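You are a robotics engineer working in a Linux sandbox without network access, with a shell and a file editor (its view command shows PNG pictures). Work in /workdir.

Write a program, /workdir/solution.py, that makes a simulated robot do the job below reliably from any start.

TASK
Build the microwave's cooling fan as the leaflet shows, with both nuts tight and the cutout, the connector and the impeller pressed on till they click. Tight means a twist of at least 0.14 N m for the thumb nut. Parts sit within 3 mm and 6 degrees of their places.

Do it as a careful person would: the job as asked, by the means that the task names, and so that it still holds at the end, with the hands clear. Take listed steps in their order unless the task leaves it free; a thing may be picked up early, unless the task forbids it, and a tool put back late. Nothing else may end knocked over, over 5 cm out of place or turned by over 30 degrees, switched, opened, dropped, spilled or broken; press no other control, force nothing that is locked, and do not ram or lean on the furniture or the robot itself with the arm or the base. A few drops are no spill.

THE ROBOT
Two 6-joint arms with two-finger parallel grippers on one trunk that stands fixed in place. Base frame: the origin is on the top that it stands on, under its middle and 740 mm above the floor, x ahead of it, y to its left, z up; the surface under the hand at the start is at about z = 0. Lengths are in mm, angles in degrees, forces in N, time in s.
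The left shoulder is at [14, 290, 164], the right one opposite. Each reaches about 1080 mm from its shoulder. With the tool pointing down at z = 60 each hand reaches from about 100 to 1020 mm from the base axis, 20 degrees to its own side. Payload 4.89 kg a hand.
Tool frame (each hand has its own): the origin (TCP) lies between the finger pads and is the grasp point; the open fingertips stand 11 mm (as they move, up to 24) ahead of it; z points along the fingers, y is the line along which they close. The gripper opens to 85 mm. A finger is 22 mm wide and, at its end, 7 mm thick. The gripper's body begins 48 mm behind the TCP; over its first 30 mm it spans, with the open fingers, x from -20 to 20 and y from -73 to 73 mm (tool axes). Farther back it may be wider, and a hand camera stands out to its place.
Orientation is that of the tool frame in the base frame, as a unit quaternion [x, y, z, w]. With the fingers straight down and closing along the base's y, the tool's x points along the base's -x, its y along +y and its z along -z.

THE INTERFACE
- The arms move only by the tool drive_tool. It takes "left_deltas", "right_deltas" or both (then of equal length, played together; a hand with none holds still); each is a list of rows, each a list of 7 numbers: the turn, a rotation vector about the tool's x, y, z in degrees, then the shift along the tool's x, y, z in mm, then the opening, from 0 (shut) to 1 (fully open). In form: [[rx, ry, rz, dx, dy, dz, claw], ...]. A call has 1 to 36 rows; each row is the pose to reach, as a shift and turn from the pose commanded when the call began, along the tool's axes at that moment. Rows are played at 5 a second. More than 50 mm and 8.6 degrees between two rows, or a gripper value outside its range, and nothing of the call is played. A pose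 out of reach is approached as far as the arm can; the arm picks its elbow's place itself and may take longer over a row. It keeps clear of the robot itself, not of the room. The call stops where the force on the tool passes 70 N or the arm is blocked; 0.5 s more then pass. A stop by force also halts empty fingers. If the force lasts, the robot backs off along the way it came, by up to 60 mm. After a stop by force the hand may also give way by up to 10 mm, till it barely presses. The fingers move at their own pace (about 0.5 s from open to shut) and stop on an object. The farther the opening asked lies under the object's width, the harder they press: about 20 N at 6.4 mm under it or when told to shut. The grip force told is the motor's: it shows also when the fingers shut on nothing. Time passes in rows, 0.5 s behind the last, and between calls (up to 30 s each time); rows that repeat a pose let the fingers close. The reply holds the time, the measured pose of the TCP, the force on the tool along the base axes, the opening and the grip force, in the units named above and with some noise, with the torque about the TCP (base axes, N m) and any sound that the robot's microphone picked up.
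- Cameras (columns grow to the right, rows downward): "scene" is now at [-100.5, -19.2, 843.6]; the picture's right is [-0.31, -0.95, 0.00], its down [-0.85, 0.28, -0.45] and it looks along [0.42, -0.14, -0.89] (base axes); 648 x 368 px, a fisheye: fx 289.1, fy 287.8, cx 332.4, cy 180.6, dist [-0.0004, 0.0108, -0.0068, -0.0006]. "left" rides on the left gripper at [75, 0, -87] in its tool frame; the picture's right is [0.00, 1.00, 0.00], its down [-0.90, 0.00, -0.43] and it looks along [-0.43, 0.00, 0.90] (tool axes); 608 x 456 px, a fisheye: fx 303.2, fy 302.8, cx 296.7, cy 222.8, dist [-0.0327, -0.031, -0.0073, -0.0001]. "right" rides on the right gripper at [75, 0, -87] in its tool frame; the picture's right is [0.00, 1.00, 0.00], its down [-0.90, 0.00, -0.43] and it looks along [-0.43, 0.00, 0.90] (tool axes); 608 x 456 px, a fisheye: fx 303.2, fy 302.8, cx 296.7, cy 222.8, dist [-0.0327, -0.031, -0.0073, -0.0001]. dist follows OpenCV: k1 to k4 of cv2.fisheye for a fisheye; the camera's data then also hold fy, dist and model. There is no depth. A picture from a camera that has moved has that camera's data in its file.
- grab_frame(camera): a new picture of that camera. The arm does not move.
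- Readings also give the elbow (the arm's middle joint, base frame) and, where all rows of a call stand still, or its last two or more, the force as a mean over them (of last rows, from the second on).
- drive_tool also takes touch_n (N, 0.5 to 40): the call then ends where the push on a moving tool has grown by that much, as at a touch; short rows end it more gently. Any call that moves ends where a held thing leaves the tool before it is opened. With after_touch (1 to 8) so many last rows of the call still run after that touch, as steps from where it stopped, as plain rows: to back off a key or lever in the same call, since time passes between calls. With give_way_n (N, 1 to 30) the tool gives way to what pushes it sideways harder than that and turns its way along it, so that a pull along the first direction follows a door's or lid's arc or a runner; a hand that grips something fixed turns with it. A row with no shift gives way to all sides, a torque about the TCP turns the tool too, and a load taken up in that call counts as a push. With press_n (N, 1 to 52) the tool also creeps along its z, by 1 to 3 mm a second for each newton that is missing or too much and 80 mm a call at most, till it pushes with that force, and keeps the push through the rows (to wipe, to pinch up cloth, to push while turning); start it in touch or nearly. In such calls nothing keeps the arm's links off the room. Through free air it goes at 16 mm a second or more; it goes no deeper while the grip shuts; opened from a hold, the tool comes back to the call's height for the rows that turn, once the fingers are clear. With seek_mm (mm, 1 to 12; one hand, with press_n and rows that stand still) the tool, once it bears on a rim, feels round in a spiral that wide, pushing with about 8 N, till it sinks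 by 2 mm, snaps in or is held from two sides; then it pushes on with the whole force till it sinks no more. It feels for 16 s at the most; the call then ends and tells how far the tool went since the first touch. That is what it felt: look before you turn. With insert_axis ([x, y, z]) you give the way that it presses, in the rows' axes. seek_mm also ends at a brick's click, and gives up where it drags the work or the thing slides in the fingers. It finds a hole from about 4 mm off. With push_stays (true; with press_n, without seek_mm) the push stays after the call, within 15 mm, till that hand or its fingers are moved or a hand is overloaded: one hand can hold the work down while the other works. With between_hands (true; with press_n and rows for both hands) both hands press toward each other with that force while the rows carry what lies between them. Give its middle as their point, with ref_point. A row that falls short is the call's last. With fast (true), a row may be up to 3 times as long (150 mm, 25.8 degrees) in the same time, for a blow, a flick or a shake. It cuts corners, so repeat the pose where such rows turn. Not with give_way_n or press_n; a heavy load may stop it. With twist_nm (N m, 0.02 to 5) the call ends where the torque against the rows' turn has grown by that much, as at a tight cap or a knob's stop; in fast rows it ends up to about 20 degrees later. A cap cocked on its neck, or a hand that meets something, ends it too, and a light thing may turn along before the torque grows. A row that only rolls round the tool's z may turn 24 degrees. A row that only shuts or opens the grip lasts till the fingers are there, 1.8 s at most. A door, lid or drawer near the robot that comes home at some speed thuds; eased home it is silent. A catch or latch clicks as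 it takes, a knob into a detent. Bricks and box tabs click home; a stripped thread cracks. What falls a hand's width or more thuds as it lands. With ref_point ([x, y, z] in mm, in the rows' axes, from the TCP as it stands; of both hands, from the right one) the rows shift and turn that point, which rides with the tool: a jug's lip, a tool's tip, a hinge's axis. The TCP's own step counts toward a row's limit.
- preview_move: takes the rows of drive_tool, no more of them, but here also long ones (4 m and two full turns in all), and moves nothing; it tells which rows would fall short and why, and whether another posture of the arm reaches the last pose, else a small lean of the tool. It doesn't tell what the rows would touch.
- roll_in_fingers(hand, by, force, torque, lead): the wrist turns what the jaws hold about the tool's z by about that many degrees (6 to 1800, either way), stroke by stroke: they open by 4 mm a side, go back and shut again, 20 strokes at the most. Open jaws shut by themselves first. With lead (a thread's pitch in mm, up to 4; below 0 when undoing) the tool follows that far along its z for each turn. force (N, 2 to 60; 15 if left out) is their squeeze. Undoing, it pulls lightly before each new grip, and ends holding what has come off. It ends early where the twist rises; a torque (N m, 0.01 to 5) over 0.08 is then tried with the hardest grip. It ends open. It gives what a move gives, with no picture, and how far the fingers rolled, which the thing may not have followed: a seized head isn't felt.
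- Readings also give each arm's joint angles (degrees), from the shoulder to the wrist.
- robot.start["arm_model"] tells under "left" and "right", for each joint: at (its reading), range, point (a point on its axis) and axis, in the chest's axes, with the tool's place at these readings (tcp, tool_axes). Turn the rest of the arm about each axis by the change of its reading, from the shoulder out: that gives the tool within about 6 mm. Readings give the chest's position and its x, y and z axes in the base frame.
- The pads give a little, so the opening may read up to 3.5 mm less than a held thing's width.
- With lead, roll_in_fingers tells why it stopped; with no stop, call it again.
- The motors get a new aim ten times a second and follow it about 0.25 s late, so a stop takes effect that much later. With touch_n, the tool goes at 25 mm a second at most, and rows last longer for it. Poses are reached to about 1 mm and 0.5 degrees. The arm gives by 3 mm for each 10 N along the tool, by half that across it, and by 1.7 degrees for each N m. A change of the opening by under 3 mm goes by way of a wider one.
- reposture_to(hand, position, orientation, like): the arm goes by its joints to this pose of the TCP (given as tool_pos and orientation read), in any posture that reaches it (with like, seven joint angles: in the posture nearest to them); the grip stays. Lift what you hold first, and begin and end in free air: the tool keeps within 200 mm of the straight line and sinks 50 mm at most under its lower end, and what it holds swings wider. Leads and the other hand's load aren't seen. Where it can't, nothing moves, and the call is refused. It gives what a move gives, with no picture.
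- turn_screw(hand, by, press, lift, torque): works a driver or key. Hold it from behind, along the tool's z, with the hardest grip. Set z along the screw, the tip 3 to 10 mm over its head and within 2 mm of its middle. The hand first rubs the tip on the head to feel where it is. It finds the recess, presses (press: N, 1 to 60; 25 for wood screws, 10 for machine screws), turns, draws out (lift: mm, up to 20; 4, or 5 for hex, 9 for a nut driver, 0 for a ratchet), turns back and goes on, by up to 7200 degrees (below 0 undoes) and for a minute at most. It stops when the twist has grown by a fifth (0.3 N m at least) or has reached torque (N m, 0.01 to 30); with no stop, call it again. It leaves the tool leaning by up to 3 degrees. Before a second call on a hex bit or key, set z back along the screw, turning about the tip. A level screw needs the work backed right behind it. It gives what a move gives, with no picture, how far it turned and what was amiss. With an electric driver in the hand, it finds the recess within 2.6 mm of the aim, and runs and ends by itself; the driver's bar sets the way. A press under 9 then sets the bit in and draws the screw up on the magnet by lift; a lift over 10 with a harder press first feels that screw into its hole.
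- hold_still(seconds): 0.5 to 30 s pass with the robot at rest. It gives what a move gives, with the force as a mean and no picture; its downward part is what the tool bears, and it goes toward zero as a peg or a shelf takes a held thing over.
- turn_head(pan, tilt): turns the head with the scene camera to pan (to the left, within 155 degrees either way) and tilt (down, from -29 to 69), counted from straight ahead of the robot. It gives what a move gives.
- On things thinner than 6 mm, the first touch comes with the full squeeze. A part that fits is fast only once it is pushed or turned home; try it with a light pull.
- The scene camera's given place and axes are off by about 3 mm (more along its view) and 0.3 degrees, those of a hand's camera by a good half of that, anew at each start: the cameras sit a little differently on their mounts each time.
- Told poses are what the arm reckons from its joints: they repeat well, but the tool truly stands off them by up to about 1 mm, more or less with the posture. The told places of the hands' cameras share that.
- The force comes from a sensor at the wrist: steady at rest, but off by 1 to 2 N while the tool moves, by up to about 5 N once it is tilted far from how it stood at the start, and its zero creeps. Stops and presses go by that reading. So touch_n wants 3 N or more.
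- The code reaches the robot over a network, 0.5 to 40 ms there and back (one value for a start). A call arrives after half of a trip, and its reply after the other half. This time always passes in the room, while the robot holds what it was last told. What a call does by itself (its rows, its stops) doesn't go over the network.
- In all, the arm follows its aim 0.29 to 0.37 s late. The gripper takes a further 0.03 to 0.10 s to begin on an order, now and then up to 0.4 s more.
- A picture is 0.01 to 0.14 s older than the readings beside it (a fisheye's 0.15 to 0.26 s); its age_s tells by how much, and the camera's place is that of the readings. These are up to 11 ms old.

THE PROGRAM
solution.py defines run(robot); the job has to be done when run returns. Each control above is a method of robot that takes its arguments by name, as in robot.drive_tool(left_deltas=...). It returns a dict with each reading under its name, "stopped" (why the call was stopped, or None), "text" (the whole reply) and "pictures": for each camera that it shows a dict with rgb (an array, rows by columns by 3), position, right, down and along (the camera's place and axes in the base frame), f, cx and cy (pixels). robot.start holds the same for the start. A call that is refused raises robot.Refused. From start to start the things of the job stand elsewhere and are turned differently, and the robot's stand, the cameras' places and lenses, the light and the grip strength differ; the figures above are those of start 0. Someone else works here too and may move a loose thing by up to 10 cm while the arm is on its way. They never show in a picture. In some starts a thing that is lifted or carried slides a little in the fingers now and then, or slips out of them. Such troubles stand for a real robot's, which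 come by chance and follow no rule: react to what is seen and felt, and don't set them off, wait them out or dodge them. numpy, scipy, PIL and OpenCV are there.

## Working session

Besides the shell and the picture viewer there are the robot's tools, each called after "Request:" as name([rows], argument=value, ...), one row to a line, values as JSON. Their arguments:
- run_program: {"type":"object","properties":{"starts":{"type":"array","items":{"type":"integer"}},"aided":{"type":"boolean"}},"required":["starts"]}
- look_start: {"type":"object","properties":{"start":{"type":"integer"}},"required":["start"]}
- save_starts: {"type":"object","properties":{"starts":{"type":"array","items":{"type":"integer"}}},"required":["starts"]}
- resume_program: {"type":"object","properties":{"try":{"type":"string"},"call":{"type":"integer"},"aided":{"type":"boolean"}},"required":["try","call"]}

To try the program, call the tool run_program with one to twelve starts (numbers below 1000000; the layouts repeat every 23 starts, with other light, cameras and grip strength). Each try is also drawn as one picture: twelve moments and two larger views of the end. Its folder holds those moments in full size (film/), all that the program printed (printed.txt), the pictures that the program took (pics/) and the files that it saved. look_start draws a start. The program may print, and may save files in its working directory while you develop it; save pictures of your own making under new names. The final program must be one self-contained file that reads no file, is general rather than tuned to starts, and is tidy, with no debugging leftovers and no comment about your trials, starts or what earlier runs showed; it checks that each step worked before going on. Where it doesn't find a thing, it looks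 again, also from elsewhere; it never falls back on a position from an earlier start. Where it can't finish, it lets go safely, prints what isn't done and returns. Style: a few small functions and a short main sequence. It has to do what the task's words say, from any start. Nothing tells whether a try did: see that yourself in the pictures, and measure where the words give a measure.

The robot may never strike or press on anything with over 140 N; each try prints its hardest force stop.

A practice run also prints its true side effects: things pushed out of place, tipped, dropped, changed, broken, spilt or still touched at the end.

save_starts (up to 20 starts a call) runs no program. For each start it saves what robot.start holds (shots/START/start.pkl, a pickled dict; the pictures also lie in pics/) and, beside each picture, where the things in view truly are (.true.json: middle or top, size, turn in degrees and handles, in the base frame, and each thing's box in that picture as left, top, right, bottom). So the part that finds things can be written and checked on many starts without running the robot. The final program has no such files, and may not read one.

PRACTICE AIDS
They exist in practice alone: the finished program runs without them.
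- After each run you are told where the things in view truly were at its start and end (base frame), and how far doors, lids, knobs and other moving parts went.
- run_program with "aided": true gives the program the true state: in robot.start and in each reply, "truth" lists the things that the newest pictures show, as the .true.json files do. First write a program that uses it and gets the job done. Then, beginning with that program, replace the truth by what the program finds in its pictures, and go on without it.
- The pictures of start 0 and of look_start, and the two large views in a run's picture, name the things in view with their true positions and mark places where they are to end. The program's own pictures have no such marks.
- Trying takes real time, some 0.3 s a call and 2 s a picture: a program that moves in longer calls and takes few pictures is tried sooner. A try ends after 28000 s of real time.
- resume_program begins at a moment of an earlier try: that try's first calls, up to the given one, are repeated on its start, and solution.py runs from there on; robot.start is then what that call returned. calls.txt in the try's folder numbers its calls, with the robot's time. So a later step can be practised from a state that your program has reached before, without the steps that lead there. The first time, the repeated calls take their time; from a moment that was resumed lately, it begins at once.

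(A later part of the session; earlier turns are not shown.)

```bash
cd /workdir && cut -c1-260 runs/022_start22/log.txt
```

```text
  45    74 cal right True [ 293.9 -119.8   -0. ] y-0 t0.0 [0.9 1.  0. ] [-0.13 -0.22 -0.12]
  58   100 cal left True [ 293.7 -119.8    0. ] y-0 t0.0 [-0.4 -1.  -3.2] [-0.14 -0.07 -0.  ]
  58   100 stock 18s impeller(380,-509,1,t1|1.57) stator(219,60,4,t10|1.55) shroud(126,-599,-0,t1|0.93) bridge(505,129,-0,t0|1.43) bridge(427,-116,0,t0|1.42) rotor(234,376,0,t0|1.43) bush(237,199,0,t0|1.64) spacer(444,-29,0,t0|1.62) bush(163,237,0,t0|1.61) nut
  58   100 ===== the lower bridge
  60   125 plan 0s bearing bridge 18.1 right w 25 38 [ 427.  -116.4   25.6] y125 t0.0 | [ 293.7 -119.8   45.6] y90 t0.0
  66   135 seen [ 427.7 -116.2   -0. ] y35 t0.0 d [ 0.7  0.2 -0. ] sh 0.81 0.74 true-est [1.3 0.2 0. ] tilt 0 dyaw 0
  70   140 grab 24.8 28.0
  73   143 sight d [-0.2  1.5 -0. ] [-0.  -0.4  0.3] sh 0.64 base [-0.   0.2] true-est [ 0.9 -1.1  0.9] tilt 0 dyaw 0
  76   150 lower [-0.3  0.8 -0.5]
  80   153 confirm True 0.57 [-0.2  0.5] true-est [ 1.1 -0.2  0. ] tilt 0 dyaw 0
  80   153 ===== the lower bush
  82   159 plan 1s bronze bush 13.6 left w 14 27 [236.6 199.4  30.8] y-60 t0.0 | [ 293.7 -119.8   53.8] y-90 t0.0
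  88   168 seen [236.9 199.8  -0. ] y0 t0.0 d [ 0.3  0.4 -0. ] sh 0.90 0.85 true-est [1.1 0.2 0. ] tilt 0
  92   174 grab 13.9 27.8
  95   179 sight d [-1.8  0.6  0. ] [ 0.  0. -0.] sh 0.69 base [0.6 0.1] true-est [0.9 0.2 0.1] tilt 0
  98   182 lower [-0.   0.1  5.5]
  99   185    > the left went: [-1.0, -0.8, -6.0] / stopped in row 3 (left hand): sank
  99   185 press 8 [-0.7 -0.9 -6. ] [0.4, -0.6, 0.9] None
 103   189 confirm True 0.69 [ 0.5 -0.7] true-est [ 1.3 -0.2 -0. ] tilt 0
 103   189 ===== the lower left spacer
 104   189    > PV left hand would fall short: row 14, 15, 16, 17, 18, 19, 20, 21, 22, 23, 24, 25, 26, 27, 28 (row 14: joint 6 at its end (1 is at the shoulder); short b
 105   189    > PV left hand would fall short: row 14, 15, 16, 17, 18, 19, 20, 21, 22, 23, 24, 25, 26 (row 14: joint 6 at its end (1 is at the shoulder); short by 5.0 mm
 106   189    > PV left hand would fall short: row 14, 15, 16, 17, 18, 19, 20, 21, 22, 23, 24, 25 (row 14: joint 6 at its end (1 is at the shoulder); short by 5.0 mm and
 107   189    > PV left hand would fall short: row 19, 20, 21, 22, 23, 24 (row 19: joint 6 at its end (1 is at the shoulder); short by 27.0 mm and 132.0 degrees; another
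 108   189    > PV left hand would fall short: row 14, 15, 16, 17, 18, 19, 20, 21, 22, 23 (row 14: joint 6 at its end (1 is at the shoulder); short by 8.0 mm and 122.0 d
 109   189    > PV left hand would fall short: row 20, 21, 22, 23, 24, 25 (row 20: joint 6 at its end (1 is at the shoulder); short by 21.0 mm and 122.0 degrees; another
 110   189 plan 1s nylon spacer 30.2 left w 12 25 [439.9 -24.4  29.6] y-45 t30.0 | [289.6 -85.5  57.6] y-45 t30.0
 116   198 seen [444.9 -27.   -0. ] y0 t0.0 d [ 0.7  1.7 -0. ] sh 0.93 0.88 true-est [ 1.1 -1.   0. ] tilt 0
 120   203 grab 11.2 27.9
 123   207 sight d [-0.4 -0.3  0. ] [ 0. -0.  0.] sh 0.49 base [0.3 0.7] true-est [ 0.5 -1.9 -0.1] tilt 0
 126   210 lower [-0.1 -0.2 52.7]
 127   218    > the left went: [-0.3, 1.1, -0.1] / stopped in row 3 (left hand): sank
 127   218 press 8 [ -0.1   1.6 -52.5] [1.0, -1.7, 2.6] None
 131   222 confirm True 0.52 [-0.   0.6] true-est [ 1.1 -0.2 -0. ] tilt 0
 131   222 ===== the lower right spacer
 133   229 plan 1s nylon spacer 30.5 right w 12 25 [303.6  39.6  28. ] y-30 t45.0 | [ 304.2 -156.    56. ] y-30 t45.0
 139   238 seen [294.2  46.2   0. ] y0 t0.0 d [ 1.2  0.4 -0. ] sh 0.98 0.87 true-est [ 0.8 -0.2 -0. ] tilt 0
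 143   244 grab 11.2 28.2
 146   248 sight d [-0.2  0.8  0. ] [-0.  0.  0.] sh 0.65 base [0.2 0.2] true-est [-0.1 -1.3  0.9] tilt 0
 149   252 lower [ 0.6  0.5 36.9]
 150   276    > the right went: [0.8, -0.1, -0.6]
 150   276 press 8 [  0.6  -0.4 -37.9] [7.8, 16.2, 4.2] None
 154   280 confirm True 0.71 [0.5 0.1] true-est [ 1.1 -0.2  0. ] tilt 0
 154   280 ===== the stator
 155   280 plan 0s stator 15.9 right w 76 85 [218.7  60.4  23.5] y-77 t9.5 | [ 311.7 -119.9   56.8] y-0 t0.0
 161   288 seen [216.5  75.7   3.7] y-77 t10.1 d [ 1.4  0.7 -0.2] sh 0.75 0.75 true-est [-0.1 -0.9  0.7] tilt 10 dyaw 1
 165   294 grab 76.0 27.6
 168   298 sight d [0.2 1.4 0.1] [-0.1 -0.2  0.1] sh 0.70 base [0.1 0.2] true-est [ 0.4 -1.3  0.8] tilt 1 dyaw 0
 171   303 lower [0.8 0.4 0.4]
 175   306 confirm True 0.73 [0.3 0.2] true-est [ 1.  -0.2  0.3] tilt 0 dyaw 0
 175   306 ===== the rotor
 176   306    > PV right hand would fall short: row 8, 9, 10, 11, 12, 13, 14, 15 (row 8: the arm would meet the other arm; short by 13.0 mm and 2.0 degrees; another post
 177   306    > PV right hand would fall short: row 8, 9, 10, 11, 12, 13, 14, 15 (row 8: the arm would meet the other arm; short by 4.0 mm and 1.0 degrees; another postu
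 178   306    > PV right hand would fall short: row 8, 9, 10, 11, 12, 13, 14, 15, 16 (row 8: the arm would meet the other arm; short by 15.0 mm and 2.0 degrees; another 
 179   306    > PV right hand would fall short: row 9, 10, 11, 12, 13, 14, 15 (row 9: the arm would meet the other arm; short by 76.0 mm and 13.0 degrees; another postur
 180   306    > PV right hand would fall short: row 9, 10, 11, 12, 13, 14, 15, 16 (row 9: the arm would meet the other arm; short by 77.0 mm and 6.0 degrees; another pos
 181   306    > PV right hand would fall short: row 8, 9, 10, 11, 12, 13, 14 (row 8: the arm would meet the other arm; short by 44.0 mm and 2.0 degrees; another posture 
 182   306    > PV right hand would fall short: row 8, 9, 10, 11, 12, 13, 14 (row 8: the arm would meet the other arm; short by 78.0 mm and 12.0 degrees; another posture
 184   312 plan 1s rotor 18.5 left w 14.6 27.6 [236.7 376.2  61.8] y0 t15.0 | [ 293.8 -116.9   83.8] y90 t15.0
 190   321 seen [234.7 375.1  -0. ] y0 t0.0 d [ 0.9 -1.1 -0. ] sh 0.75 0.72 true-est [ 0.3 -0.1  0. ] tilt 0
 194   327 grab 14.8 27.8
 197   332 sight d [-0.1  0.7  0.1] [-0.1  0.6  0. ] sh 0.81 base [0. 0.] true-est [ 1.2 -0.8  0.2] tilt 0
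 200   336 lower [ 0.3 -0.4  0.2]
 204   340 confirm True 0.76 [-0.1  0.6] true-est [ 1.3 -0.2 -0. ] tilt 0
 204   340 ===== the upper left spacer
 205   340    > PV left hand would fall short: row 20, 21 (row 20: joint 6 at its end (1 is at the shoulder); short by 34.0 mm and 142.0 degrees; another posture of the 
 206   340    > PV left hand would fall short: row 19, 20 (row 19: joint 6 at its end (1 is at the shoulder); short by 34.0 mm and 142.0 degrees; another posture of the 
 207   340    > PV left hand would fall short: row 18, 19 (row 18: joint 6 at its end (1 is at the shoulder); short by 34.0 mm and 142.0 degrees; another posture of the 
 208   340    > PV left hand would fall short: row 17, 18 (row 17: joint 6 at its end (1 is at the shoulder); short by 35.0 mm and 142.0 degrees; another posture of the 
 209   340    > PV left hand would fall short: row 19, 20 (row 19: joint 6 at its end (1 is at the shoulder); short by 22.0 mm and 144.0 degrees; another posture of the 
 210   340    > PV left hand would fall short: row 20, 21 (row 20: joint 6 at its end (1 is at the shoulder); short by 21.0 mm and 144.0 degrees; another posture of the 
 212   346 plan 1s nylon spacer 12.3 right w 12 25 [327.2 264.7  27.3] y90 t0.0 | [293.9 -89.8  83.3] y90 t0.0
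 213   354    > right hand out of reach, approached as far as the arm can: row 34 (row 34: the arm would meet the other arm; short by 15.0 mm and 2.0 degrees)
 213   354 seen [327.2 264.7   0. ] y0 t0.0 d [0. 0. 0.] sh 0.00 0.00 true-est [ 2.8  4.3 -0. ] tilt 0
 213   354 TROUBLE the right arm did not get through
 215   362 plan 1s nylon spacer 9.2 left w 12 25 [327.2 264.7  27.3] y-45 t0.0 | [293.9 -89.8  83.3] y-90 t0.0
 221   370 seen [327.2 264.7   0. ] y0 t0.0 d [0. 0. 0.] sh 0.25 0.03 true-est [ 64.8 -13.7  -0. ] tilt 0
 221   370 TROUBLE a nylon spacer is not where it was
 230   384 near [327. 265.   6.] [('nylon spacer', '[386.2 251.3   0. ] y0 t0.0', np.float32(1.19), 'true-est [ 5.8 -0.3 -0. ] tilt 0')] TRUTH [('nylon spacer', [170.0, 335.0, 6.0], 0), ('nylon spacer', [392.0, 251.0, 6.0], 0)]
 231   384 plan 1s nylon spacer 9.2 left w 12 25 [386.2 251.3  27.3] y-45 t0.0 | [293.9 -89.8  83.3] y-90 t0.0
 237   390 seen [386.2 251.3   0. ] y0 t0.0 d [0. 0. 0.] sh 0.45 0.18 true-est [ 5.8 -0.3 -0. ] tilt 0
 237   390 TROUBLE a nylon spacer is not where it was
 246   404 near [386. 251.   6.] [('nylon spacer', '[390.2 250.6   0. ] y-0 t0.0', np.float32(1.59), 'true-est [ 1.8  0.4 -0. ] tilt 0')] TRUTH [('nylon spacer', [170.0, 335.0, 6.0], 0), ('nylon spacer', [392.0, 251.0, 6.0], 0)]
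 247   404 plan 1s nylon spacer 9.2 left w 12 25 [390.2 250.6  27.3] y-45 t0.0 | [293.9 -89.8  83.3] y-90 t0.0
 253   410 seen [390.9 251.    0. ] y0 t0.0 d [0.7 0.5 0. ] sh 0.97 0.97 true-est [ 1.1 -0.  -0. ] tilt 0
 257   416 grab 12.0 27.6
 260   420 sight d [-1.  -0.6  0. ] [-0.  -0.1  0. ] sh 0.72 base [ 0.5 -0.3] true-est [ 0.4 -0.5 -0.4] tilt 0
 263   424 lower [-0.1 -0.2 -0.3]
 267   428 confirm True 0.59 [-0.5 -0.7] true-est [ 1.1 -0.2 -0. ] tilt 0
 267   428 ===== the upper right spacer
 269   434    > PV right hand would fall short: row 18, 19, 20, 21, 22, 23, 24, 25, 26 (row 18: the arm would meet the other arm; short by 56.0 mm and 5.0 degrees; anoth
 270   434    > PV right hand would fall short: row 18, 19, 20, 21, 22, 23, 24, 25, 26 (row 18: the arm would meet the other arm; short by 56.0 mm and 4.0 degrees; anoth
 271   434    > PV right hand would fall short: row 18, 19, 20, 21, 22, 23, 24, 25, 26, 27, 28, 29, 30, 31, 32, 33, 34 (row 18: the arm would meet the other arm; short b
 272   434    > PV right hand would fall short: row 18, 19, 20, 21, 22, 23, 24, 25, 26 (row 18: the arm would meet the other arm; short by 57.0 mm and 6.0 degrees; anoth
 273   434    > PV right hand would fall short: row 18, 19, 20, 21, 22, 23, 24, 25, 26, 27, 28, 29, 30, 31, 32, 33, 34 (row 18: the arm would meet the other arm; short b
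 274   434    > PV right hand would fall short: row 18, 19, 20, 21, 22, 23, 24, 25 (row 18: the arm would meet the other arm; short by 58.0 mm and 3.0 degrees; another p
 275   434    > PV right hand would fall short: row 17, 18, 19, 20, 21, 22, 23, 24, 25 (row 17: the arm would meet the other arm; short by 20.0 mm and 2.0 degrees; anoth
 276   434    > PV right hand would fall short: row 17, 18, 19, 20, 21, 22, 23, 24, 25, 26 (row 17: the arm would meet the other arm; short by 21.0 mm and 1.0 degrees; a
 277   434    > PV right hand would fall short: row 18, 19, 20, 21, 22, 23, 24, 25 (row 18: the arm would meet the other arm; short by 55.0 mm and 5.0 degrees; another p
 278   434    > PV right hand would fall short: row 17, 18, 19, 20, 21, 22, 23, 24, 25, 26, 27, 28, 29, 30, 31, 32, 33, 34 (row 17: the arm would meet the other arm; sho
 279   434    > PV right hand would fall short: row 18, 19, 20, 21, 22, 23, 24, 25 (row 18: the arm would meet the other arm; short by 49.0 mm and 5.0 degrees; another p
 280   434    > PV right hand would fall short: row 18, 19, 20, 21, 22, 23, 24, 25 (row 18: the arm would meet the other arm; short by 39.0 mm and 4.0 degrees; another p
 281   434    > PV right hand would fall short: row 18, 19, 20, 21, 22, 23, 24, 25, 26 (row 18: the arm would meet the other arm; short by 56.0 mm and 5.0 degrees; anoth
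 282   434    > PV right hand would fall short: row 18, 19, 20, 21, 22, 23, 24, 25, 26 (row 18: the arm would meet the other arm; short by 56.0 mm and 4.0 degrees; anoth
 283   434    > PV right hand would fall short: row 17, 18, 19, 20, 21, 22, 23, 24, 25, 26, 27, 28, 29, 30, 31, 32 (row 17: the arm would meet the other arm; short by 64
 284   434    > PV right hand would fall short: row 18, 19, 20, 21, 22, 23, 24, 25, 26, 27, 28, 29, 30, 31, 32, 33, 34 (row 18: the arm would meet the other arm; short b
 285   434    > PV right hand would fall short: row 18, 19, 20, 21, 22, 23, 24, 25, 26 (row 18: the arm would meet the other arm; short by 57.0 mm and 6.0 degrees; anoth
 286   434    > PV right hand would fall short: row 16, 17, 18, 19, 20, 21, 22, 23 (row 16: the arm would meet the other arm; short by 37.0 mm and 1.0 degrees; another p
 287   434    > PV right hand would fall short: row 17, 18, 19, 20, 21, 22, 23, 24, 25, 26, 27, 28, 29, 30, 31, 32 (row 17: the arm would meet the other arm; short by 29
 288   434    > PV right hand would fall short: row 16, 17, 18, 19, 20, 21, 22, 23 (row 16: the arm would meet the other arm; short by 50.0 mm and 2.0 degrees; another p
 289   434    > PV right hand would fall short: row 18, 19, 20, 21, 22, 23, 24, 25, 26, 27, 28, 29, 30, 31, 32, 33, 34 (row 18: the arm would meet the other arm; short b
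 290   434    > PV right hand would fall short: row 18, 19, 20, 21, 22, 23, 24, 25, 26, 27 (row 18: the arm would meet the other arm; short by 78.0 mm and 0.0 degrees; a
 291   434    > PV right hand would fall short: row 18, 19, 20, 21, 22, 23, 24, 25 (row 18: the arm would meet the other arm; short by 58.0 mm and 3.0 degrees; another p
 292   434    > PV right hand would fall short: row 8, 9, 10, 11, 12, 13, 14, 15 (row 8: joint 6 at its end (1 is at the shoulder); short by 27.0 mm and 60.0 degrees; an
 293   434    > PV right hand would fall short: row 17, 18, 19, 20, 21, 22, 23, 24, 25 (row 17: the arm would meet the other arm; short by 22.0 mm and 2.0 degrees; anoth
 294   434    > PV right hand would fall short: row 18, 19, 20, 21, 22, 23, 24, 25 (row 18: the arm would meet the other arm; short by 53.0 mm and 5.0 degrees; another p
 295   434    > PV right hand would fall short: row 18, 19, 20, 21, 22, 23, 24 (row 18: the arm would meet the other arm; short by 40.0 mm and 4.0 degrees; another postu
 296   434    > PV right hand would fall short: row 17, 18, 19, 20, 21, 22, 23, 24, 25 (row 17: the arm would meet the other arm; short by 20.0 mm and 2.0 degrees; anoth
 297   434    > PV right hand would fall short: row 17, 18, 19, 20, 21, 22, 23, 24, 25 (row 17: the arm would meet the other arm; short by 32.0 mm and 2.0 degrees; anoth
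 298   434    > PV right hand would fall short: row 17, 18, 19, 20, 21, 22, 23, 24, 25, 26 (row 17: the arm would meet the other arm; short by 21.0 mm and 1.0 degrees; a
 299   434    > PV right hand would fall short: row 18, 19, 20, 21, 22, 23, 24, 25 (row 18: the arm would meet the other arm; short by 55.0 mm and 5.0 degrees; another p
 300   434    > PV right hand would fall short: row 19, 20, 21, 22, 23, 24, 25 (row 19: the arm would meet the other arm; short by 26.0 mm and 3.0 degrees; another postu
 301   434    > PV right hand would fall short: row 17, 18, 19, 20, 21, 22, 23, 24, 25, 26, 27, 28, 29, 30, 31, 32, 33, 34 (row 17: the arm would meet the other arm; sho
 302   434    > PV right hand would fall short: row 16, 17, 18, 19, 20, 21, 22 (row 16: the arm would meet the other arm; short by 66.0 mm and 3.0 degrees; another postu
 303   434    > PV right hand would fall short: row 16, 17, 18, 19, 20, 21, 22, 23 (row 16: the arm would meet the other arm; short by 52.0 mm and 1.0 degrees; another p
< truncated lines 126-132 >
... by 37.0 mm and 1.0 degrees; another p
 311   434    > PV right hand would fall short: row 17, 18, 19, 20, 21, 22, 23, 24, 25, 26, 27, 28, 29, 30, 31, 32 (row 17: the arm would meet the other arm; short by 29
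 312   434    > PV right hand would fall short: row 16, 17, 18, 19, 20, 21, 22, 23 (row 16: the arm would meet the other arm; short by 50.0 mm and 2.0 degrees; another p
 313   434    > PV right hand would fall short: row 18, 19, 20, 21, 22, 23, 24, 25, 26, 27 (row 18: the arm would meet the other arm; short by 78.0 mm and 0.0 degrees; a
 314   434 plan 1s nylon spacer 26.0 left w 12 25 [173.5 330.8  29.6] y-45 t30.0 | [ 297.9 -154.2   85.6] y-45 t30.0
 320   445 seen [169.5 334.6  -0. ] y-0 t0.0 d [ 0.3 -0.6 -0. ] sh 0.94 0.88 true-est [0.5 0.4 0. ] tilt 0
 324   450 grab 11.2 27.7
 327   456 sight d [-1.  -0.1  0. ] [-0.   0.2  0. ] sh 0.71 base [-0.  -0.3] true-est [0.6 0.5 0.7] tilt 0
 330   460 lower [ 0.3  0.4 -0.9]
 334   464 confirm True 0.59 [ 0.3 -0.5] true-est [ 1.4 -0.2 -0. ] tilt 0
 334   464 ===== the upper bridge
 335   464 plan 0s bearing bridge 8.5 left w 76 85 [504.8 129.2  15.6] y-4 t0.0 | [ 293.7 -119.8   83.6] y-0 t0.0
 341   472 seen [505.5 130.4   0. ] y177 t0.0 d [0.8 1.2 0. ] sh 0.64 0.62 true-est [ 1.5 -0.4 -0. ] tilt 0 dyaw 0
 345   478 grab 76.0 27.6
 348   484 sight d [-0.1  0.2 -0. ] [-0.1  0.   0.4] sh 0.27 base [0.7 0.1] true-est [-0.9  0.7 -0.1] tilt 0 dyaw 0
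 351   489 lower [ 1.3 -0.3 -0.6]
 355   493 confirm True 0.48 [-0.1 -0.1] true-est [ 1.3 -0.2 -0. ] tilt 0 dyaw 0
 355   493 ===== the upper bush
 357   500    > PV right hand would fall short: row 16, 17, 18, 19, 20, 21, 22 (row 16: the arm would meet the other arm; short by 60.0 mm and 5.0 degrees; another postu
 358   500    > PV right hand would fall short: row 16, 17, 18, 19, 20, 21, 22 (row 16: the arm would meet the other arm; short by 61.0 mm and 4.0 degrees; another postu
 359   500    > PV right hand would fall short: row 16, 17, 18, 19, 20, 21, 22 (row 16: the arm would meet the other arm; short by 59.0 mm and 3.0 degrees; another postu
 360   500    > PV right hand would fall short: row 16, 17, 18, 19, 20, 21, 22 (row 16: the arm would meet the other arm; short by 60.0 mm and 6.0 degrees; another postu
 361   500    > PV right hand would fall short: row 16, 17, 18, 19, 20, 21, 22 (row 16: the arm would meet the other arm; short by 50.0 mm and 5.0 degrees; another postu
 362   500    > PV right hand would fall short: row 16, 17, 18, 19, 20, 21, 22 (row 16: the arm would meet the other arm; short by 39.0 mm and 5.0 degrees; another postu
 363   500    > PV right hand would fall short: row 16, 17, 18, 19, 20, 21, 22 (row 16: the arm would meet the other arm; short by 58.0 mm and 5.0 degrees; another postu
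 364   500    > PV right hand would fall short: row 16, 17, 18, 19, 20, 21, 22 (row 16: the arm would meet the other arm; short by 45.0 mm and 5.0 degrees; another postu
 365   500    > PV right hand would fall short: row 15, 16, 17, 18, 19, 20, 21 (row 15: the arm would meet the other arm; short by 24.0 mm and 2.0 degrees; another postu
 366   500    > PV right hand would fall short: row 16, 17, 18, 19, 20, 21, 22 (row 16: the arm would meet the other arm; short by 16.0 mm and 2.0 degrees; another postu
 367   500    > PV right hand would fall short: row 16, 17, 18, 19, 20, 21, 22 (row 16: the arm would meet the other arm; short by 16.0 mm and 2.0 degrees; another postu
 368   500    > PV right hand would fall short: row 16, 17, 18, 19, 20, 21, 22 (row 16: the arm would meet the other arm; short by 60.0 mm and 5.0 degrees; another postu
 369   500    > PV right hand would fall short: row 16, 17, 18, 19, 20, 21, 22 (row 16: the arm would meet the other arm; short by 61.0 mm and 4.0 degrees; another postu
 370   500    > PV right hand would fall short: row 16, 17, 18, 19, 20, 21, 22 (row 16: the arm would meet the other arm; short by 59.0 mm and 3.0 degrees; another postu
 371   500    > PV right hand would fall short: row 16, 17, 18, 19, 20, 21, 22 (row 16: the arm would meet the other arm; short by 60.0 mm and 6.0 degrees; another postu
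 372   500    > PV right hand would fall short: row 17, 18, 19, 20, 21, 22 (row 17: the arm would meet the other arm; short by 55.0 mm and 7.0 degrees; another posture o
 373   500    > PV right hand would fall short: row 16, 17, 18, 19, 20, 21, 22 (row 16: the arm would meet the other arm; short by 50.0 mm and 5.0 degrees; another postu
 374   500    > PV right hand would fall short: row 15, 16, 17, 18, 19, 20, 21, 22 (row 15: the arm would meet the other arm; short by 39.0 mm and 1.0 degrees; another p
 375   500 plan 1s bronze bush 17.1 left w 14 27 [164.  234.5  32.8] y-60 t15.0 | [ 295.2 -122.3  103.8] y-60 t15.0
 381   510 seen [163.  236.8  -0. ] y0 t0.0 d [ 0.5 -0.2 -0. ] sh 0.89 0.86 true-est [1.  0.2 0. ] tilt 0
 386   518 TROUBLE the fingers did not get hold of a bronze bush
 388   524    > PV right hand would fall short: row 16, 17, 18, 19, 20, 21, 22 (row 16: the arm would meet the other arm; short by 60.0 mm and 5.0 degrees; another postu
 389   524    > PV right hand would fall short: row 16, 17, 18, 19, 20, 21, 22 (row 16: the arm would meet the other arm; short by 61.0 mm and 4.0 degrees; another postu
 390   524    > PV right hand would fall short: row 16, 17, 18, 19, 20, 21, 22 (row 16: the arm would meet the other arm; short by 58.0 mm and 3.0 degrees; another postu
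 391   524    > PV right hand would fall short: row 16, 17, 18, 19, 20, 21, 22 (row 16: the arm would meet the other arm; short by 60.0 mm and 6.0 degrees; another postu
 392   524    > PV right hand would fall short: row 16, 17, 18, 19, 20, 21, 22 (row 16: the arm would meet the other arm; short by 49.0 mm and 5.0 degrees; another postu
 393   524    > PV right hand would fall short: row 16, 17, 18, 19, 20, 21, 22 (row 16: the arm would meet the other arm; short by 39.0 mm and 5.0 degrees; another postu
 394   524    > PV right hand would fall short: row 16, 17, 18, 19, 20, 21, 22 (row 16: the arm would meet the other arm; short by 57.0 mm and 4.0 degrees; another postu
 395   524    > PV right hand would fall short: row 16, 17, 18, 19, 20, 21, 22 (row 16: the arm would meet the other arm; short by 44.0 mm and 4.0 degrees; another postu
 396   524    > PV right hand would fall short: row 15, 16, 17, 18, 19, 20, 21 (row 15: the arm would meet the other arm; short by 22.0 mm and 2.0 degrees; another postu
 397   524    > PV right hand would fall short: row 16, 17, 18, 19, 20, 21, 22 (row 16: the arm would meet the other arm; short by 15.0 mm and 2.0 degrees; another postu
 398   524    > PV right hand would fall short: row 16, 17, 18, 19, 20, 21, 22 (row 16: the arm would meet the other arm; short by 16.0 mm and 2.0 degrees; another postu
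 399   524    > PV right hand would fall short: row 16, 17, 18, 19, 20, 21, 22 (row 16: the arm would meet the other arm; short by 60.0 mm and 5.0 degrees; another postu
 400   524    > PV right hand would fall short: row 16, 17, 18, 19, 20, 21, 22 (row 16: the arm would meet the other arm; short by 61.0 mm and 4.0 degrees; another postu
 401   524    > PV right hand would fall short: row 16, 17, 18, 19, 20, 21, 22 (row 16: the arm would meet the other arm; short by 58.0 mm and 3.0 degrees; another postu
 402   524    > PV right hand would fall short: row 16, 17, 18, 19, 20, 21, 22 (row 16: the arm would meet the other arm; short by 60.0 mm and 6.0 degrees; another postu
 403   524    > PV right hand would fall short: row 17, 18, 19, 20, 21, 22 (row 17: the arm would meet the other arm; short by 55.0 mm and 7.0 degrees; another posture o
 404   524    > PV right hand would fall short: row 16, 17, 18, 19, 20, 21, 22 (row 16: the arm would meet the other arm; short by 49.0 mm and 5.0 degrees; another postu
 405   524    > PV right hand would fall short: row 16, 17, 18, 19, 20, 21 (row 16: the arm would meet the other arm; short by 79.0 mm and 2.0 degrees; another posture o
 406   524    > PV right hand would fall short: row 16, 17, 18, 19, 20, 21, 22 (row 16: the arm would meet the other arm; short by 39.0 mm and 5.0 degrees; another postu
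 407   524    > PV right hand would fall short: row 15, 16, 17, 18, 19, 20, 21, 22 (row 15: the arm would meet the other arm; short by 31.0 mm and 2.0 degrees; another p
 408   524 plan 1s bronze bush 17.4 left w 14 27 [163.8 234.   32.8] y105 t15.0 | [ 291.7 -117.7  103.8] y-45 t15.0
 414   533 seen [160.4 239.   -0. ] y-0 t0.0 d [-2.6  2.2  0. ] sh 0.89 0.80 true-est [0.6 1.  0. ] tilt 0
 418   539 grab 13.9 27.8
 421   543 sight d [-0.5  1.1 -0. ] [-0.1  0.1 -0. ] sh 0.54 base [-0.4 -0.1] true-est [ 1.5 -0.2 -0. ] tilt 1
 424   547 lower [-0.2  0.5 -0.6]
 428   551 confirm True 0.77 [-0.1 -0.7] true-est [ 1.3 -0.2 -0. ] tilt 0
 428   551 ===== the left thumb nut
 430   558 plan 0s thumb nut 4.7 right w 20 33 [ 415.9 -201.3   32.6] y45 t0.0 | [293.9 -89.8 113.6] y60 t0.0
 436   566 seen [ 415.7 -201.     0. ] y0 t0.0 d [-0.2  0.3  0. ] sh 0.71 0.57 true-est [ 2.3 -0.   0.5] tilt 0
 440   571 grab 20.4 27.5
 443   575 sight d [-1.5  1.   0. ] [ 0.1  0.1 -0. ] sh 0.49 base [-0.1  0.1] true-est [1.8 0.3 0.1] tilt 2
 446   578 lower [-0.2  0.  -0.5]
 468   646    > stopped in row 13 (right hand): the torque grew by the amount asked
 470   663    > fingers rolled: 26.0 / strokes: 2 / stopped: the twist at the wrist rose to the torque asked for
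 472   677    > fingers rolled: 20.0 / strokes: 2 / stopped: the twist at the wrist rose to the torque asked for
 476   680 confirm True 0.50 [ 0.1 -0.5] true-est [ 1.1 -0.2 -0.5] tilt 0
 476   680 ===== the right thumb nut
 477   680 plan 0s thumb nut 5.0 right w 20 33 [ 396.4 -316.4   32.6] y15 t0.0 | [ 293.6 -149.8  113.6] y60 t0.0
 483   687 seen [ 395.8 -316.1    0. ] y0 t0.0 d [-0.5  0.3  0. ] sh 0.71 0.59 true-est [ 2.2 -0.9  0.5] tilt 0
 487   692 grab 20.4 27.3
 490   696 sight d [-1.5  1.4  0. ] [0. 0. 0.] sh 0.45 base [-0.2  0.2] true-est [ 1.6  0.  -0.1] tilt 1
 493   699 lower [ 0.1  0.3 -0.2]
 515   770    > stopped in row 15 (right hand): the torque grew by the amount asked
 517   786    > fingers rolled: 16.0 / strokes: 2 / stopped: the twist at the wrist rose to the torque asked for
 519   800    > fingers rolled: 8.0 / strokes: 2 / stopped: the twist at the wrist rose to the torque asked for
 523   803 confirm True 0.54 [-0.5 -0.6] true-est [ 1.1 -0.2 -0.5] tilt 0
 523   803 ===== the connector
 524   803 plan 0s motor connector 6.9 right w 13 26 [ 372.3 -323.3   31.3] y123 t0.0 | [ 334.7 -131.5   95.3] y-0 t0.0
 530   809 seen [ 372.3 -323.1    0. ] y118 t0.0 d [ 0.   0.2 -0. ] sh 0.75 0.73 true-est [0.7 0.1 0.5] tilt 0 dyaw 2
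 534   814 grab 12.8 28.1
 537   819 sight d [0.4 1.8 0. ] [ 0.  -0.4 -0.4] sh 0.65 base [0.1 0.7] true-est [-0.2 -1.7  0.7] tilt 0 dyaw 0
 540   822    > heard: snap / stopped in row 3 (right hand): touch
 540   822 lower [0.6 0.  0.1]
 544   826 confirm True 0.61 [0.5 0.3] true-est [ 1.1 -0.7  0.5] tilt 0 dyaw 0
 544   826 ===== the cutout
 545   826 plan 0s thermal cutout 7.5 right w 18 31 [ 341.3 -266.7   31.2] y67 t0.0 | [ 334.8 -108.5   95.2] y90 t0.0
 551   833 seen [ 341.1 -266.1    0. ] y155 t0.0 d [-0.2  0.6  0. ] sh 0.80 0.86 true-est [ 1.9 -0.9  0.5] tilt 0 dyaw 1
 555   839 grab 18.0 28.6
 558   845 sight d [ 0.  -0.1  0. ] [-0.   0.4  0. ] sh 0.84 base [ 0.3 -0.4] true-est [0.6 0.8 1. ] tilt 0 dyaw 1
 561   848 lower [-0.1 -0.5  2.8]
 562   850    > the right went: [0.4, -0.4, -0.7] / heard: snap / stopped in row 3 (right hand): sank
 562   850 press 8 [ 0.7 -0.4 -2.8] [0.0, -0.2, 0.3] snap
 566   853 confirm True 0.74 [ 0.7 -0.3] true-est [ 1.1 -0.7  0.5] tilt 0 dyaw 0
 566   853 ===== the impeller
 567   853 plan 0s impeller 5.0 right w 26 39 [ 377.9 -508.6   55.6] y-38 t0.9 | [ 293.7 -119.8  140.8] y24 t0.0
 573   860 seen [ 378.5 -508.     1.3] y10 t0.3 d [-0.   1.2  0.5] sh 0.79 0.79 true-est [ 2.1 -1.3 -1.3] tilt 0 dyaw 18
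 577   865 grab 25.9 27.2
 580   870 sight d [-0.6  0.1  0. ] [-0.1 -0.1 -0.2] sh 0.69 base [0.1 0. ] true-est [ 1.4 -1.3 -0.9] tilt 0 dyaw 18
 583   874    > heard: snap / stopped in row 5 (right hand): touch
 583   874 lower [0.3 0.8 1.1]
 587   877 confirm True 0.78 [0.6 0.5] true-est [ 1.7 -0.2  0. ] tilt 0 dyaw 18
 587   877 ===== the shroud
 588   877 plan 0s fan shroud 12.4 right w 2.5 15.5 [ 160.5 -643.   119.6] y-145 t0.6 | [ 351.7 -135.6  139.7] y-105 t0.0
 594   886 seen [ 128.  -594.2    0.8] y81 t0.3 d [ 0.6 -0.7  1.2] sh 0.48 0.52 true-est [ 7.2  4.8 -0.8] tilt 0 dyaw -27
 599   893 TROUBLE the fingers did not get hold of a fan shroud
 600   893    > PV right hand would fall short: row 18, 19, 20, 21, 22, 23, 24, 25, 26, 27, 28, 29 (row 18: joint 6 at its end (1 is at the shoulder); short by 8.0 mm an
 601   893 plan 0s fan shroud 13.1 right w 2.5 15.5 [ 171.9 -634.3  122.9] y-129 t15.1 | [ 353.8 -122.9  141.8] y-90 t15.0
 607   898 seen [ 127.9 -595.2    0.9] y81 t0.5 d [-0.1 -1.   0.1] sh 0.49 0.55 true-est [ 8.2  4.5 -0.9] tilt 0 dyaw -27
 612   906 TROUBLE the fingers did not get hold of a fan shroud
 613   906    > PV right hand would fall short: row 21, 22, 23, 24, 25, 26, 27, 28 (row 21: joint 6 at its end (1 is at the shoulder); short by 15.0 mm and 81.0 degrees;
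 614   906    > PV right hand would fall short: row 23, 24, 25, 26 (row 23: joint 6 at its end (1 is at the shoulder); short by 27.0 mm and 122.0 degrees; another postur
 615   906    > PV right hand would fall short: row 18, 19, 20, 21, 22, 23, 24, 25, 26, 27, 28 (row 18: joint 6 at its end (1 is at the shoulder); short by 7.0 mm and 35
 616   906 plan 0s fan shroud 14.3 right w 2.5 15.5 [  72.3 -618.1  122.7] y-69 t14.5 | [ 266.  -173.2  141.8] y-30 t15.0
 622   912 seen [ 128.  -595.    -0.4] y82 t1.0 d [ 0.1  0.3 -1.3] sh 0.57 0.47 true-est [7.5 5.1 0.3] tilt 0 dyaw -28
 627   920 TROUBLE the fingers did not get hold of a fan shroud
 628   920 plan 0s fan shroud 13.0 right w 2.5 15.5 [ 162.4 -641.7  120.3] y37 t1.0 | [ 351.7 -135.6  139.7] y75 t0.0
 634   928 seen [ 128.  -595.    -0.4] y82 t1.0 d [0. 0. 0.] sh 0.19 0.17 true-est [5.5 8.1 0.3] tilt 0 dyaw -24
 634   928 TROUBLE a fan shroud is not where it was
 643   940 near [ 127. -600.   52.] [('fan shroud', '[ 124.7 -590.6   -0. ] y58 t0.1', np.float32(1.47), 'true-est [10.3  3.5  0. ] tilt 0 dyaw 0')] TRUTH [('fan shroud', [132.0, -592.0, 52.0], 0)]
 644   940 plan 0s fan shroud 11.2 right w 2.5 15.5 [ 152.7 -643.7  119.7] y-152 t0.1 | [ 353.8 -120.   139.7] y-90 t0.0
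 650   948 seen [ 124.9 -590.5    0.4] y58 t0.2 d [0.2 0.1 0.5] sh 0.86 0.88 true-est [10.3  3.6 -0.4] tilt 0 dyaw 0
 654   953 grab 2.4 22.4
 658   964 sight d [-0.7  2.2  0.8] [-0.8 -0.1 -0.1] sh 0.78 base [0.5 1. ] true-est [ 9.7 -5.6 -0.6] tilt 1 dyaw 0
 661   971 lower [-0.2 -0.3 11.9]
 662   989    > the right went: [-0.3, -1.0, -0.6]
 662   989 press 8 [ -0.4  -1.3 -11.9] [0.2, -3.2, 8.5] None
 666   993 confirm True 0.69 [-0.   0.3] true-est [ 9.9 -6.2  0. ] tilt 0 dyaw 0
 667   999 END
```

```bash
cd /workdir && cut -c1-330 runs/022_start3/log.txt | head -50
```

```text
  45    75 cal right False [ 291.5 -124.6   -0. ] y-0 t0.0 [-1.6 -0.  -3.5] [-0.17  0.01  0.04]
  89   147 cal right True [ 299. -117.   -0.] y-0 t0.0 [-3.2 -1.4 -4.1] [-0.38  0.21  0.18]
 102   172 cal left True [ 294.7 -120.5   -0. ] y-0 t0.0 [ 0.6 -0.6 -0.5] [-0.1   0.21  0.06]
 102   172 stock 16s impeller(435,-455,3,t0|1.33) stator(306,208,8,t3|1.45) shroud(176,-594,0,t1|1.12) bridge(182,243,-0,t0|1.45) bridge(113,283,-0,t0|1.40) spacer(406,236,0,t0|1.58) bush(77,46,-0,t0|1.50) bush(534,266,-0,t0|1.50) spacer(145,4,0,t0|1.42) spacer(203,65,-0,t0|1.42) nut(72,-308,-0,t0|1.37) spacer(401,-20,0,t0|1.30)
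 102   172 ===== the lower bridge
 104   196    > PV right hand would fall short: row 16, 17, 18, 19, 20, 21, 22, 23, 24 (row 16: the arm would meet the other arm; short by 27.0 mm and 2.0 degrees; anoth
 105   196    > PV right hand would fall short: row 16, 17, 18, 19, 20, 21, 22 (row 16: the arm would meet the other arm; short by 36.0 mm and 5.0 degrees; another postu
 106   196    > PV right hand would fall short: row 16, 17, 18, 19, 20, 21, 22, 23 (row 16: the arm would meet the other arm; short by 67.0 mm and 1.0 degrees; another p
 107   196    > PV right hand would fall short: row 16, 17, 18, 19, 20, 21, 22, 23, 24 (row 16: the arm would meet the other arm; short by 27.0 mm and 2.0 degrees; anoth
 108   196    > PV right hand would fall short: row 16, 17, 18, 19, 20, 21, 22 (row 16: the arm would meet the other arm; short by 36.0 mm and 5.0 degrees; another postu
 109   196    > PV right hand would fall short: row 16, 17, 18, 19, 20, 21, 22, 23 (row 16: the arm would meet the other arm; short by 67.0 mm and 1.0 degrees; another p
 110   196    > PV left hand would fall short: row 22, 23, 24, 25, 26, 27, 28 (row 22: the arm would meet the robot's body; short by 35.0 mm and 162.0 degrees; another p
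 111   196    > PV right hand would fall short: row 15, 16, 17, 18, 19, 20, 21, 22, 23, 24, 25, 26, 27, 28, 29, 30, 31, 32 (row 15: joint 6 at its end (1 is at the shoul
 112   196    > PV left hand would fall short: row 11, 12, 13, 14, 15, 16, 25, 26, 27, 28, 29 (row 11: the arm would meet the robot's body; short by 30.0 mm and 3.0 degr
 113   196    > PV right hand would fall short: row 16, 17, 18, 19, 20, 21, 22 (row 16: the arm would meet the other arm; short by 31.0 mm and 3.0 degrees; another postu
 114   196    > PV right hand would fall short: row 16, 17, 18, 19, 20, 21, 22, 23, 24 (row 16: the arm would meet the other arm; short by 23.0 mm and 2.0 degrees; anoth
 115   196    > PV right hand would fall short: row 16, 17, 18, 19, 20, 21, 22, 23, 24 (row 16: the arm would meet the other arm; short by 27.0 mm and 2.0 degrees; anoth
 116   196 plan 0s bearing bridge 34.9 left w 25 38 [184.  241.1  27.7] y-53 t15.0 | [ 294.8 -117.7   47.7] y90 t15.0
 122   206 seen [182.6 243.5  -0. ] y37 t0.0 d [ 0.3  0.1 -0. ] sh 0.67 0.75 true-est [-0.6  0.5  0. ] tilt 0 dyaw 0
 126   212 grab 24.8 28.8
 129   217 sight d [0.8 0.2 0. ] [-0.   0.5 -0.6] sh 0.62 base [ 0.1 -0. ] true-est [0.4 0.6 0.1] tilt 0 dyaw -1
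 132   223 lower [-0.5 -0.   0.3]
 136   227 confirm True 0.58 [ 0.5 -0.1] true-est [0.3 0.5 0. ] tilt 0 dyaw 0
 136   227 ===== the lower bush
 138   234    > PV right hand would fall short: row 18 (row 18: the arm would meet the robot's body; short by 7.0 mm and 0.0 degrees; another posture of the arm reaches 
 139   234 plan 1s bronze bush 18.7 right w 14 27 [77.  46.2 30.8] y60 t0.0 | [ 294.7 -120.5   53.8] y75 t0.0
 140   241    > right hand out of reach, approached as far as the arm can: row 31 (row 31: the arm would meet the robot's body; short by 11.0 mm and 1.0 degrees)
 140   241 seen [77.  46.2 -0. ] y0 t0.0 d [0. 0. 0.] sh 0.90 0.00 true-est [-0.   0.8  0. ] tilt 0
 140   241 TROUBLE the right arm did not get through
 141   241 plan 1s bronze bush 18.5 right w 14 27 [77.  46.2 30.8] y75 t0.0 | [ 294.7 -120.5   53.8] y75 t0.0
 147   247 seen [77.  46.2 -0. ] y0 t0.0 d [0. 0. 0.] sh 0.01 0.01 true-est [84.  11.8  0. ] tilt 0
 147   247 TROUBLE a bronze bush is not where it was
 157   270 near [77. 46.  6.] [('rotor', '[-74.3  -2.6  10.9] y135 t93.0', np.float32(0.87), 'true-est [520.3  95.   39.1] tilt 0'), ('bronze bush', '[160.8  57.8  -0. ] y0 t0.0', np.float32(1.57), 'true-est [0.2 0.2 0. ] tilt 0')] TRUTH [('bronze bush', [161.0, 58.0, 6.0], 0)]
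 159   278 plan 1s bronze bush 19.0 right w 14 27 [160.8  57.8  30.8] y75 t0.0 | [ 294.7 -120.5   53.8] y75 t0.0
 165   289 seen [160.8  57.8  -0. ] y0 t0.0 d [0. 0. 0.] sh 0.12 0.21 true-est [0.2 0.2 0. ] tilt 0
 165   289 TROUBLE a bronze bush is not where it was
 175   310 near [161.  58.   6.] [('bronze bush', '[160.9  57.9  -0. ] y0 t0.0', np.float32(1.6), 'true-est [0.1 0.1 0. ] tilt 0')] TRUTH [('bronze bush', [161.0, 58.0, 6.0], 0)]
 177   317 plan 1s bronze bush 19.0 right w 14 27 [160.9  57.9  30.8] y75 t0.0 | [ 294.7 -120.5   53.8] y75 t0.0
 183   328 seen [160.9  57.9  -0. ] y0 t0.0 d [0. 0. 0.] sh 0.14 0.19 true-est [0.1 0.1 0. ] tilt 0
 183   328 TROUBLE a bronze bush is not where it was
 193   350 near [161.  58.   6.] [('bronze bush', '[160.7  58.   -0. ] y-0 t0.0', np.float32(1.59), 'true-est [ 0.3 -0.   0. ] tilt 0')] TRUTH [('bronze bush', [161.0, 58.0, 6.0], 0)]
 195   356 plan 1s bronze bush 19.0 right w 14 27 [160.7  58.   30.8] y75 t0.0 | [ 294.7 -120.5   53.8] y75 t0.0
 201   367 seen [160.7  58.   -0. ] y-0 t0.0 d [0. 0. 0.] sh 0.20 0.12 true-est [ 0.3 -0.   0. ] tilt 0
 201   367 TROUBLE a bronze bush is not where it was
 211   388 near [161.  58.   6.] [('bronze bush', '[160.4  57.8  -0. ] y0 t0.0', np.float32(1.59), 'true-est [0.6 0.2 0. ] tilt 0')] TRUTH [('bronze bush', [161.0, 58.0, 6.0], 0)]
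 213   395 plan 1s bronze bush 19.0 right w 14 27 [160.4  57.8  30.8] y75 t0.0 | [ 294.7 -120.5   53.8] y75 t0.0
 219   406 seen [160.4  57.8  -0. ] y0 t0.0 d [0. 0. 0.] sh 0.14 0.14 true-est [0.6 0.2 0. ] tilt 0
 219   406 TROUBLE a bronze bush is not where it was
 229   428 near [160.  58.   6.] [('bronze bush', '[160.5  57.7  -0. ] y0 t0.0', np.float32(1.61), 'true-est [0.5 0.3 0. ] tilt 0')] TRUTH [('bronze bush', [161.0, 58.0, 6.0], 0)]
 231   434 plan 1s bronze bush 19.0 right w 14 27 [160.5  57.7  30.8] y75 t0.0 | [ 294.7 -120.5   53.8] y75 t0.0
```

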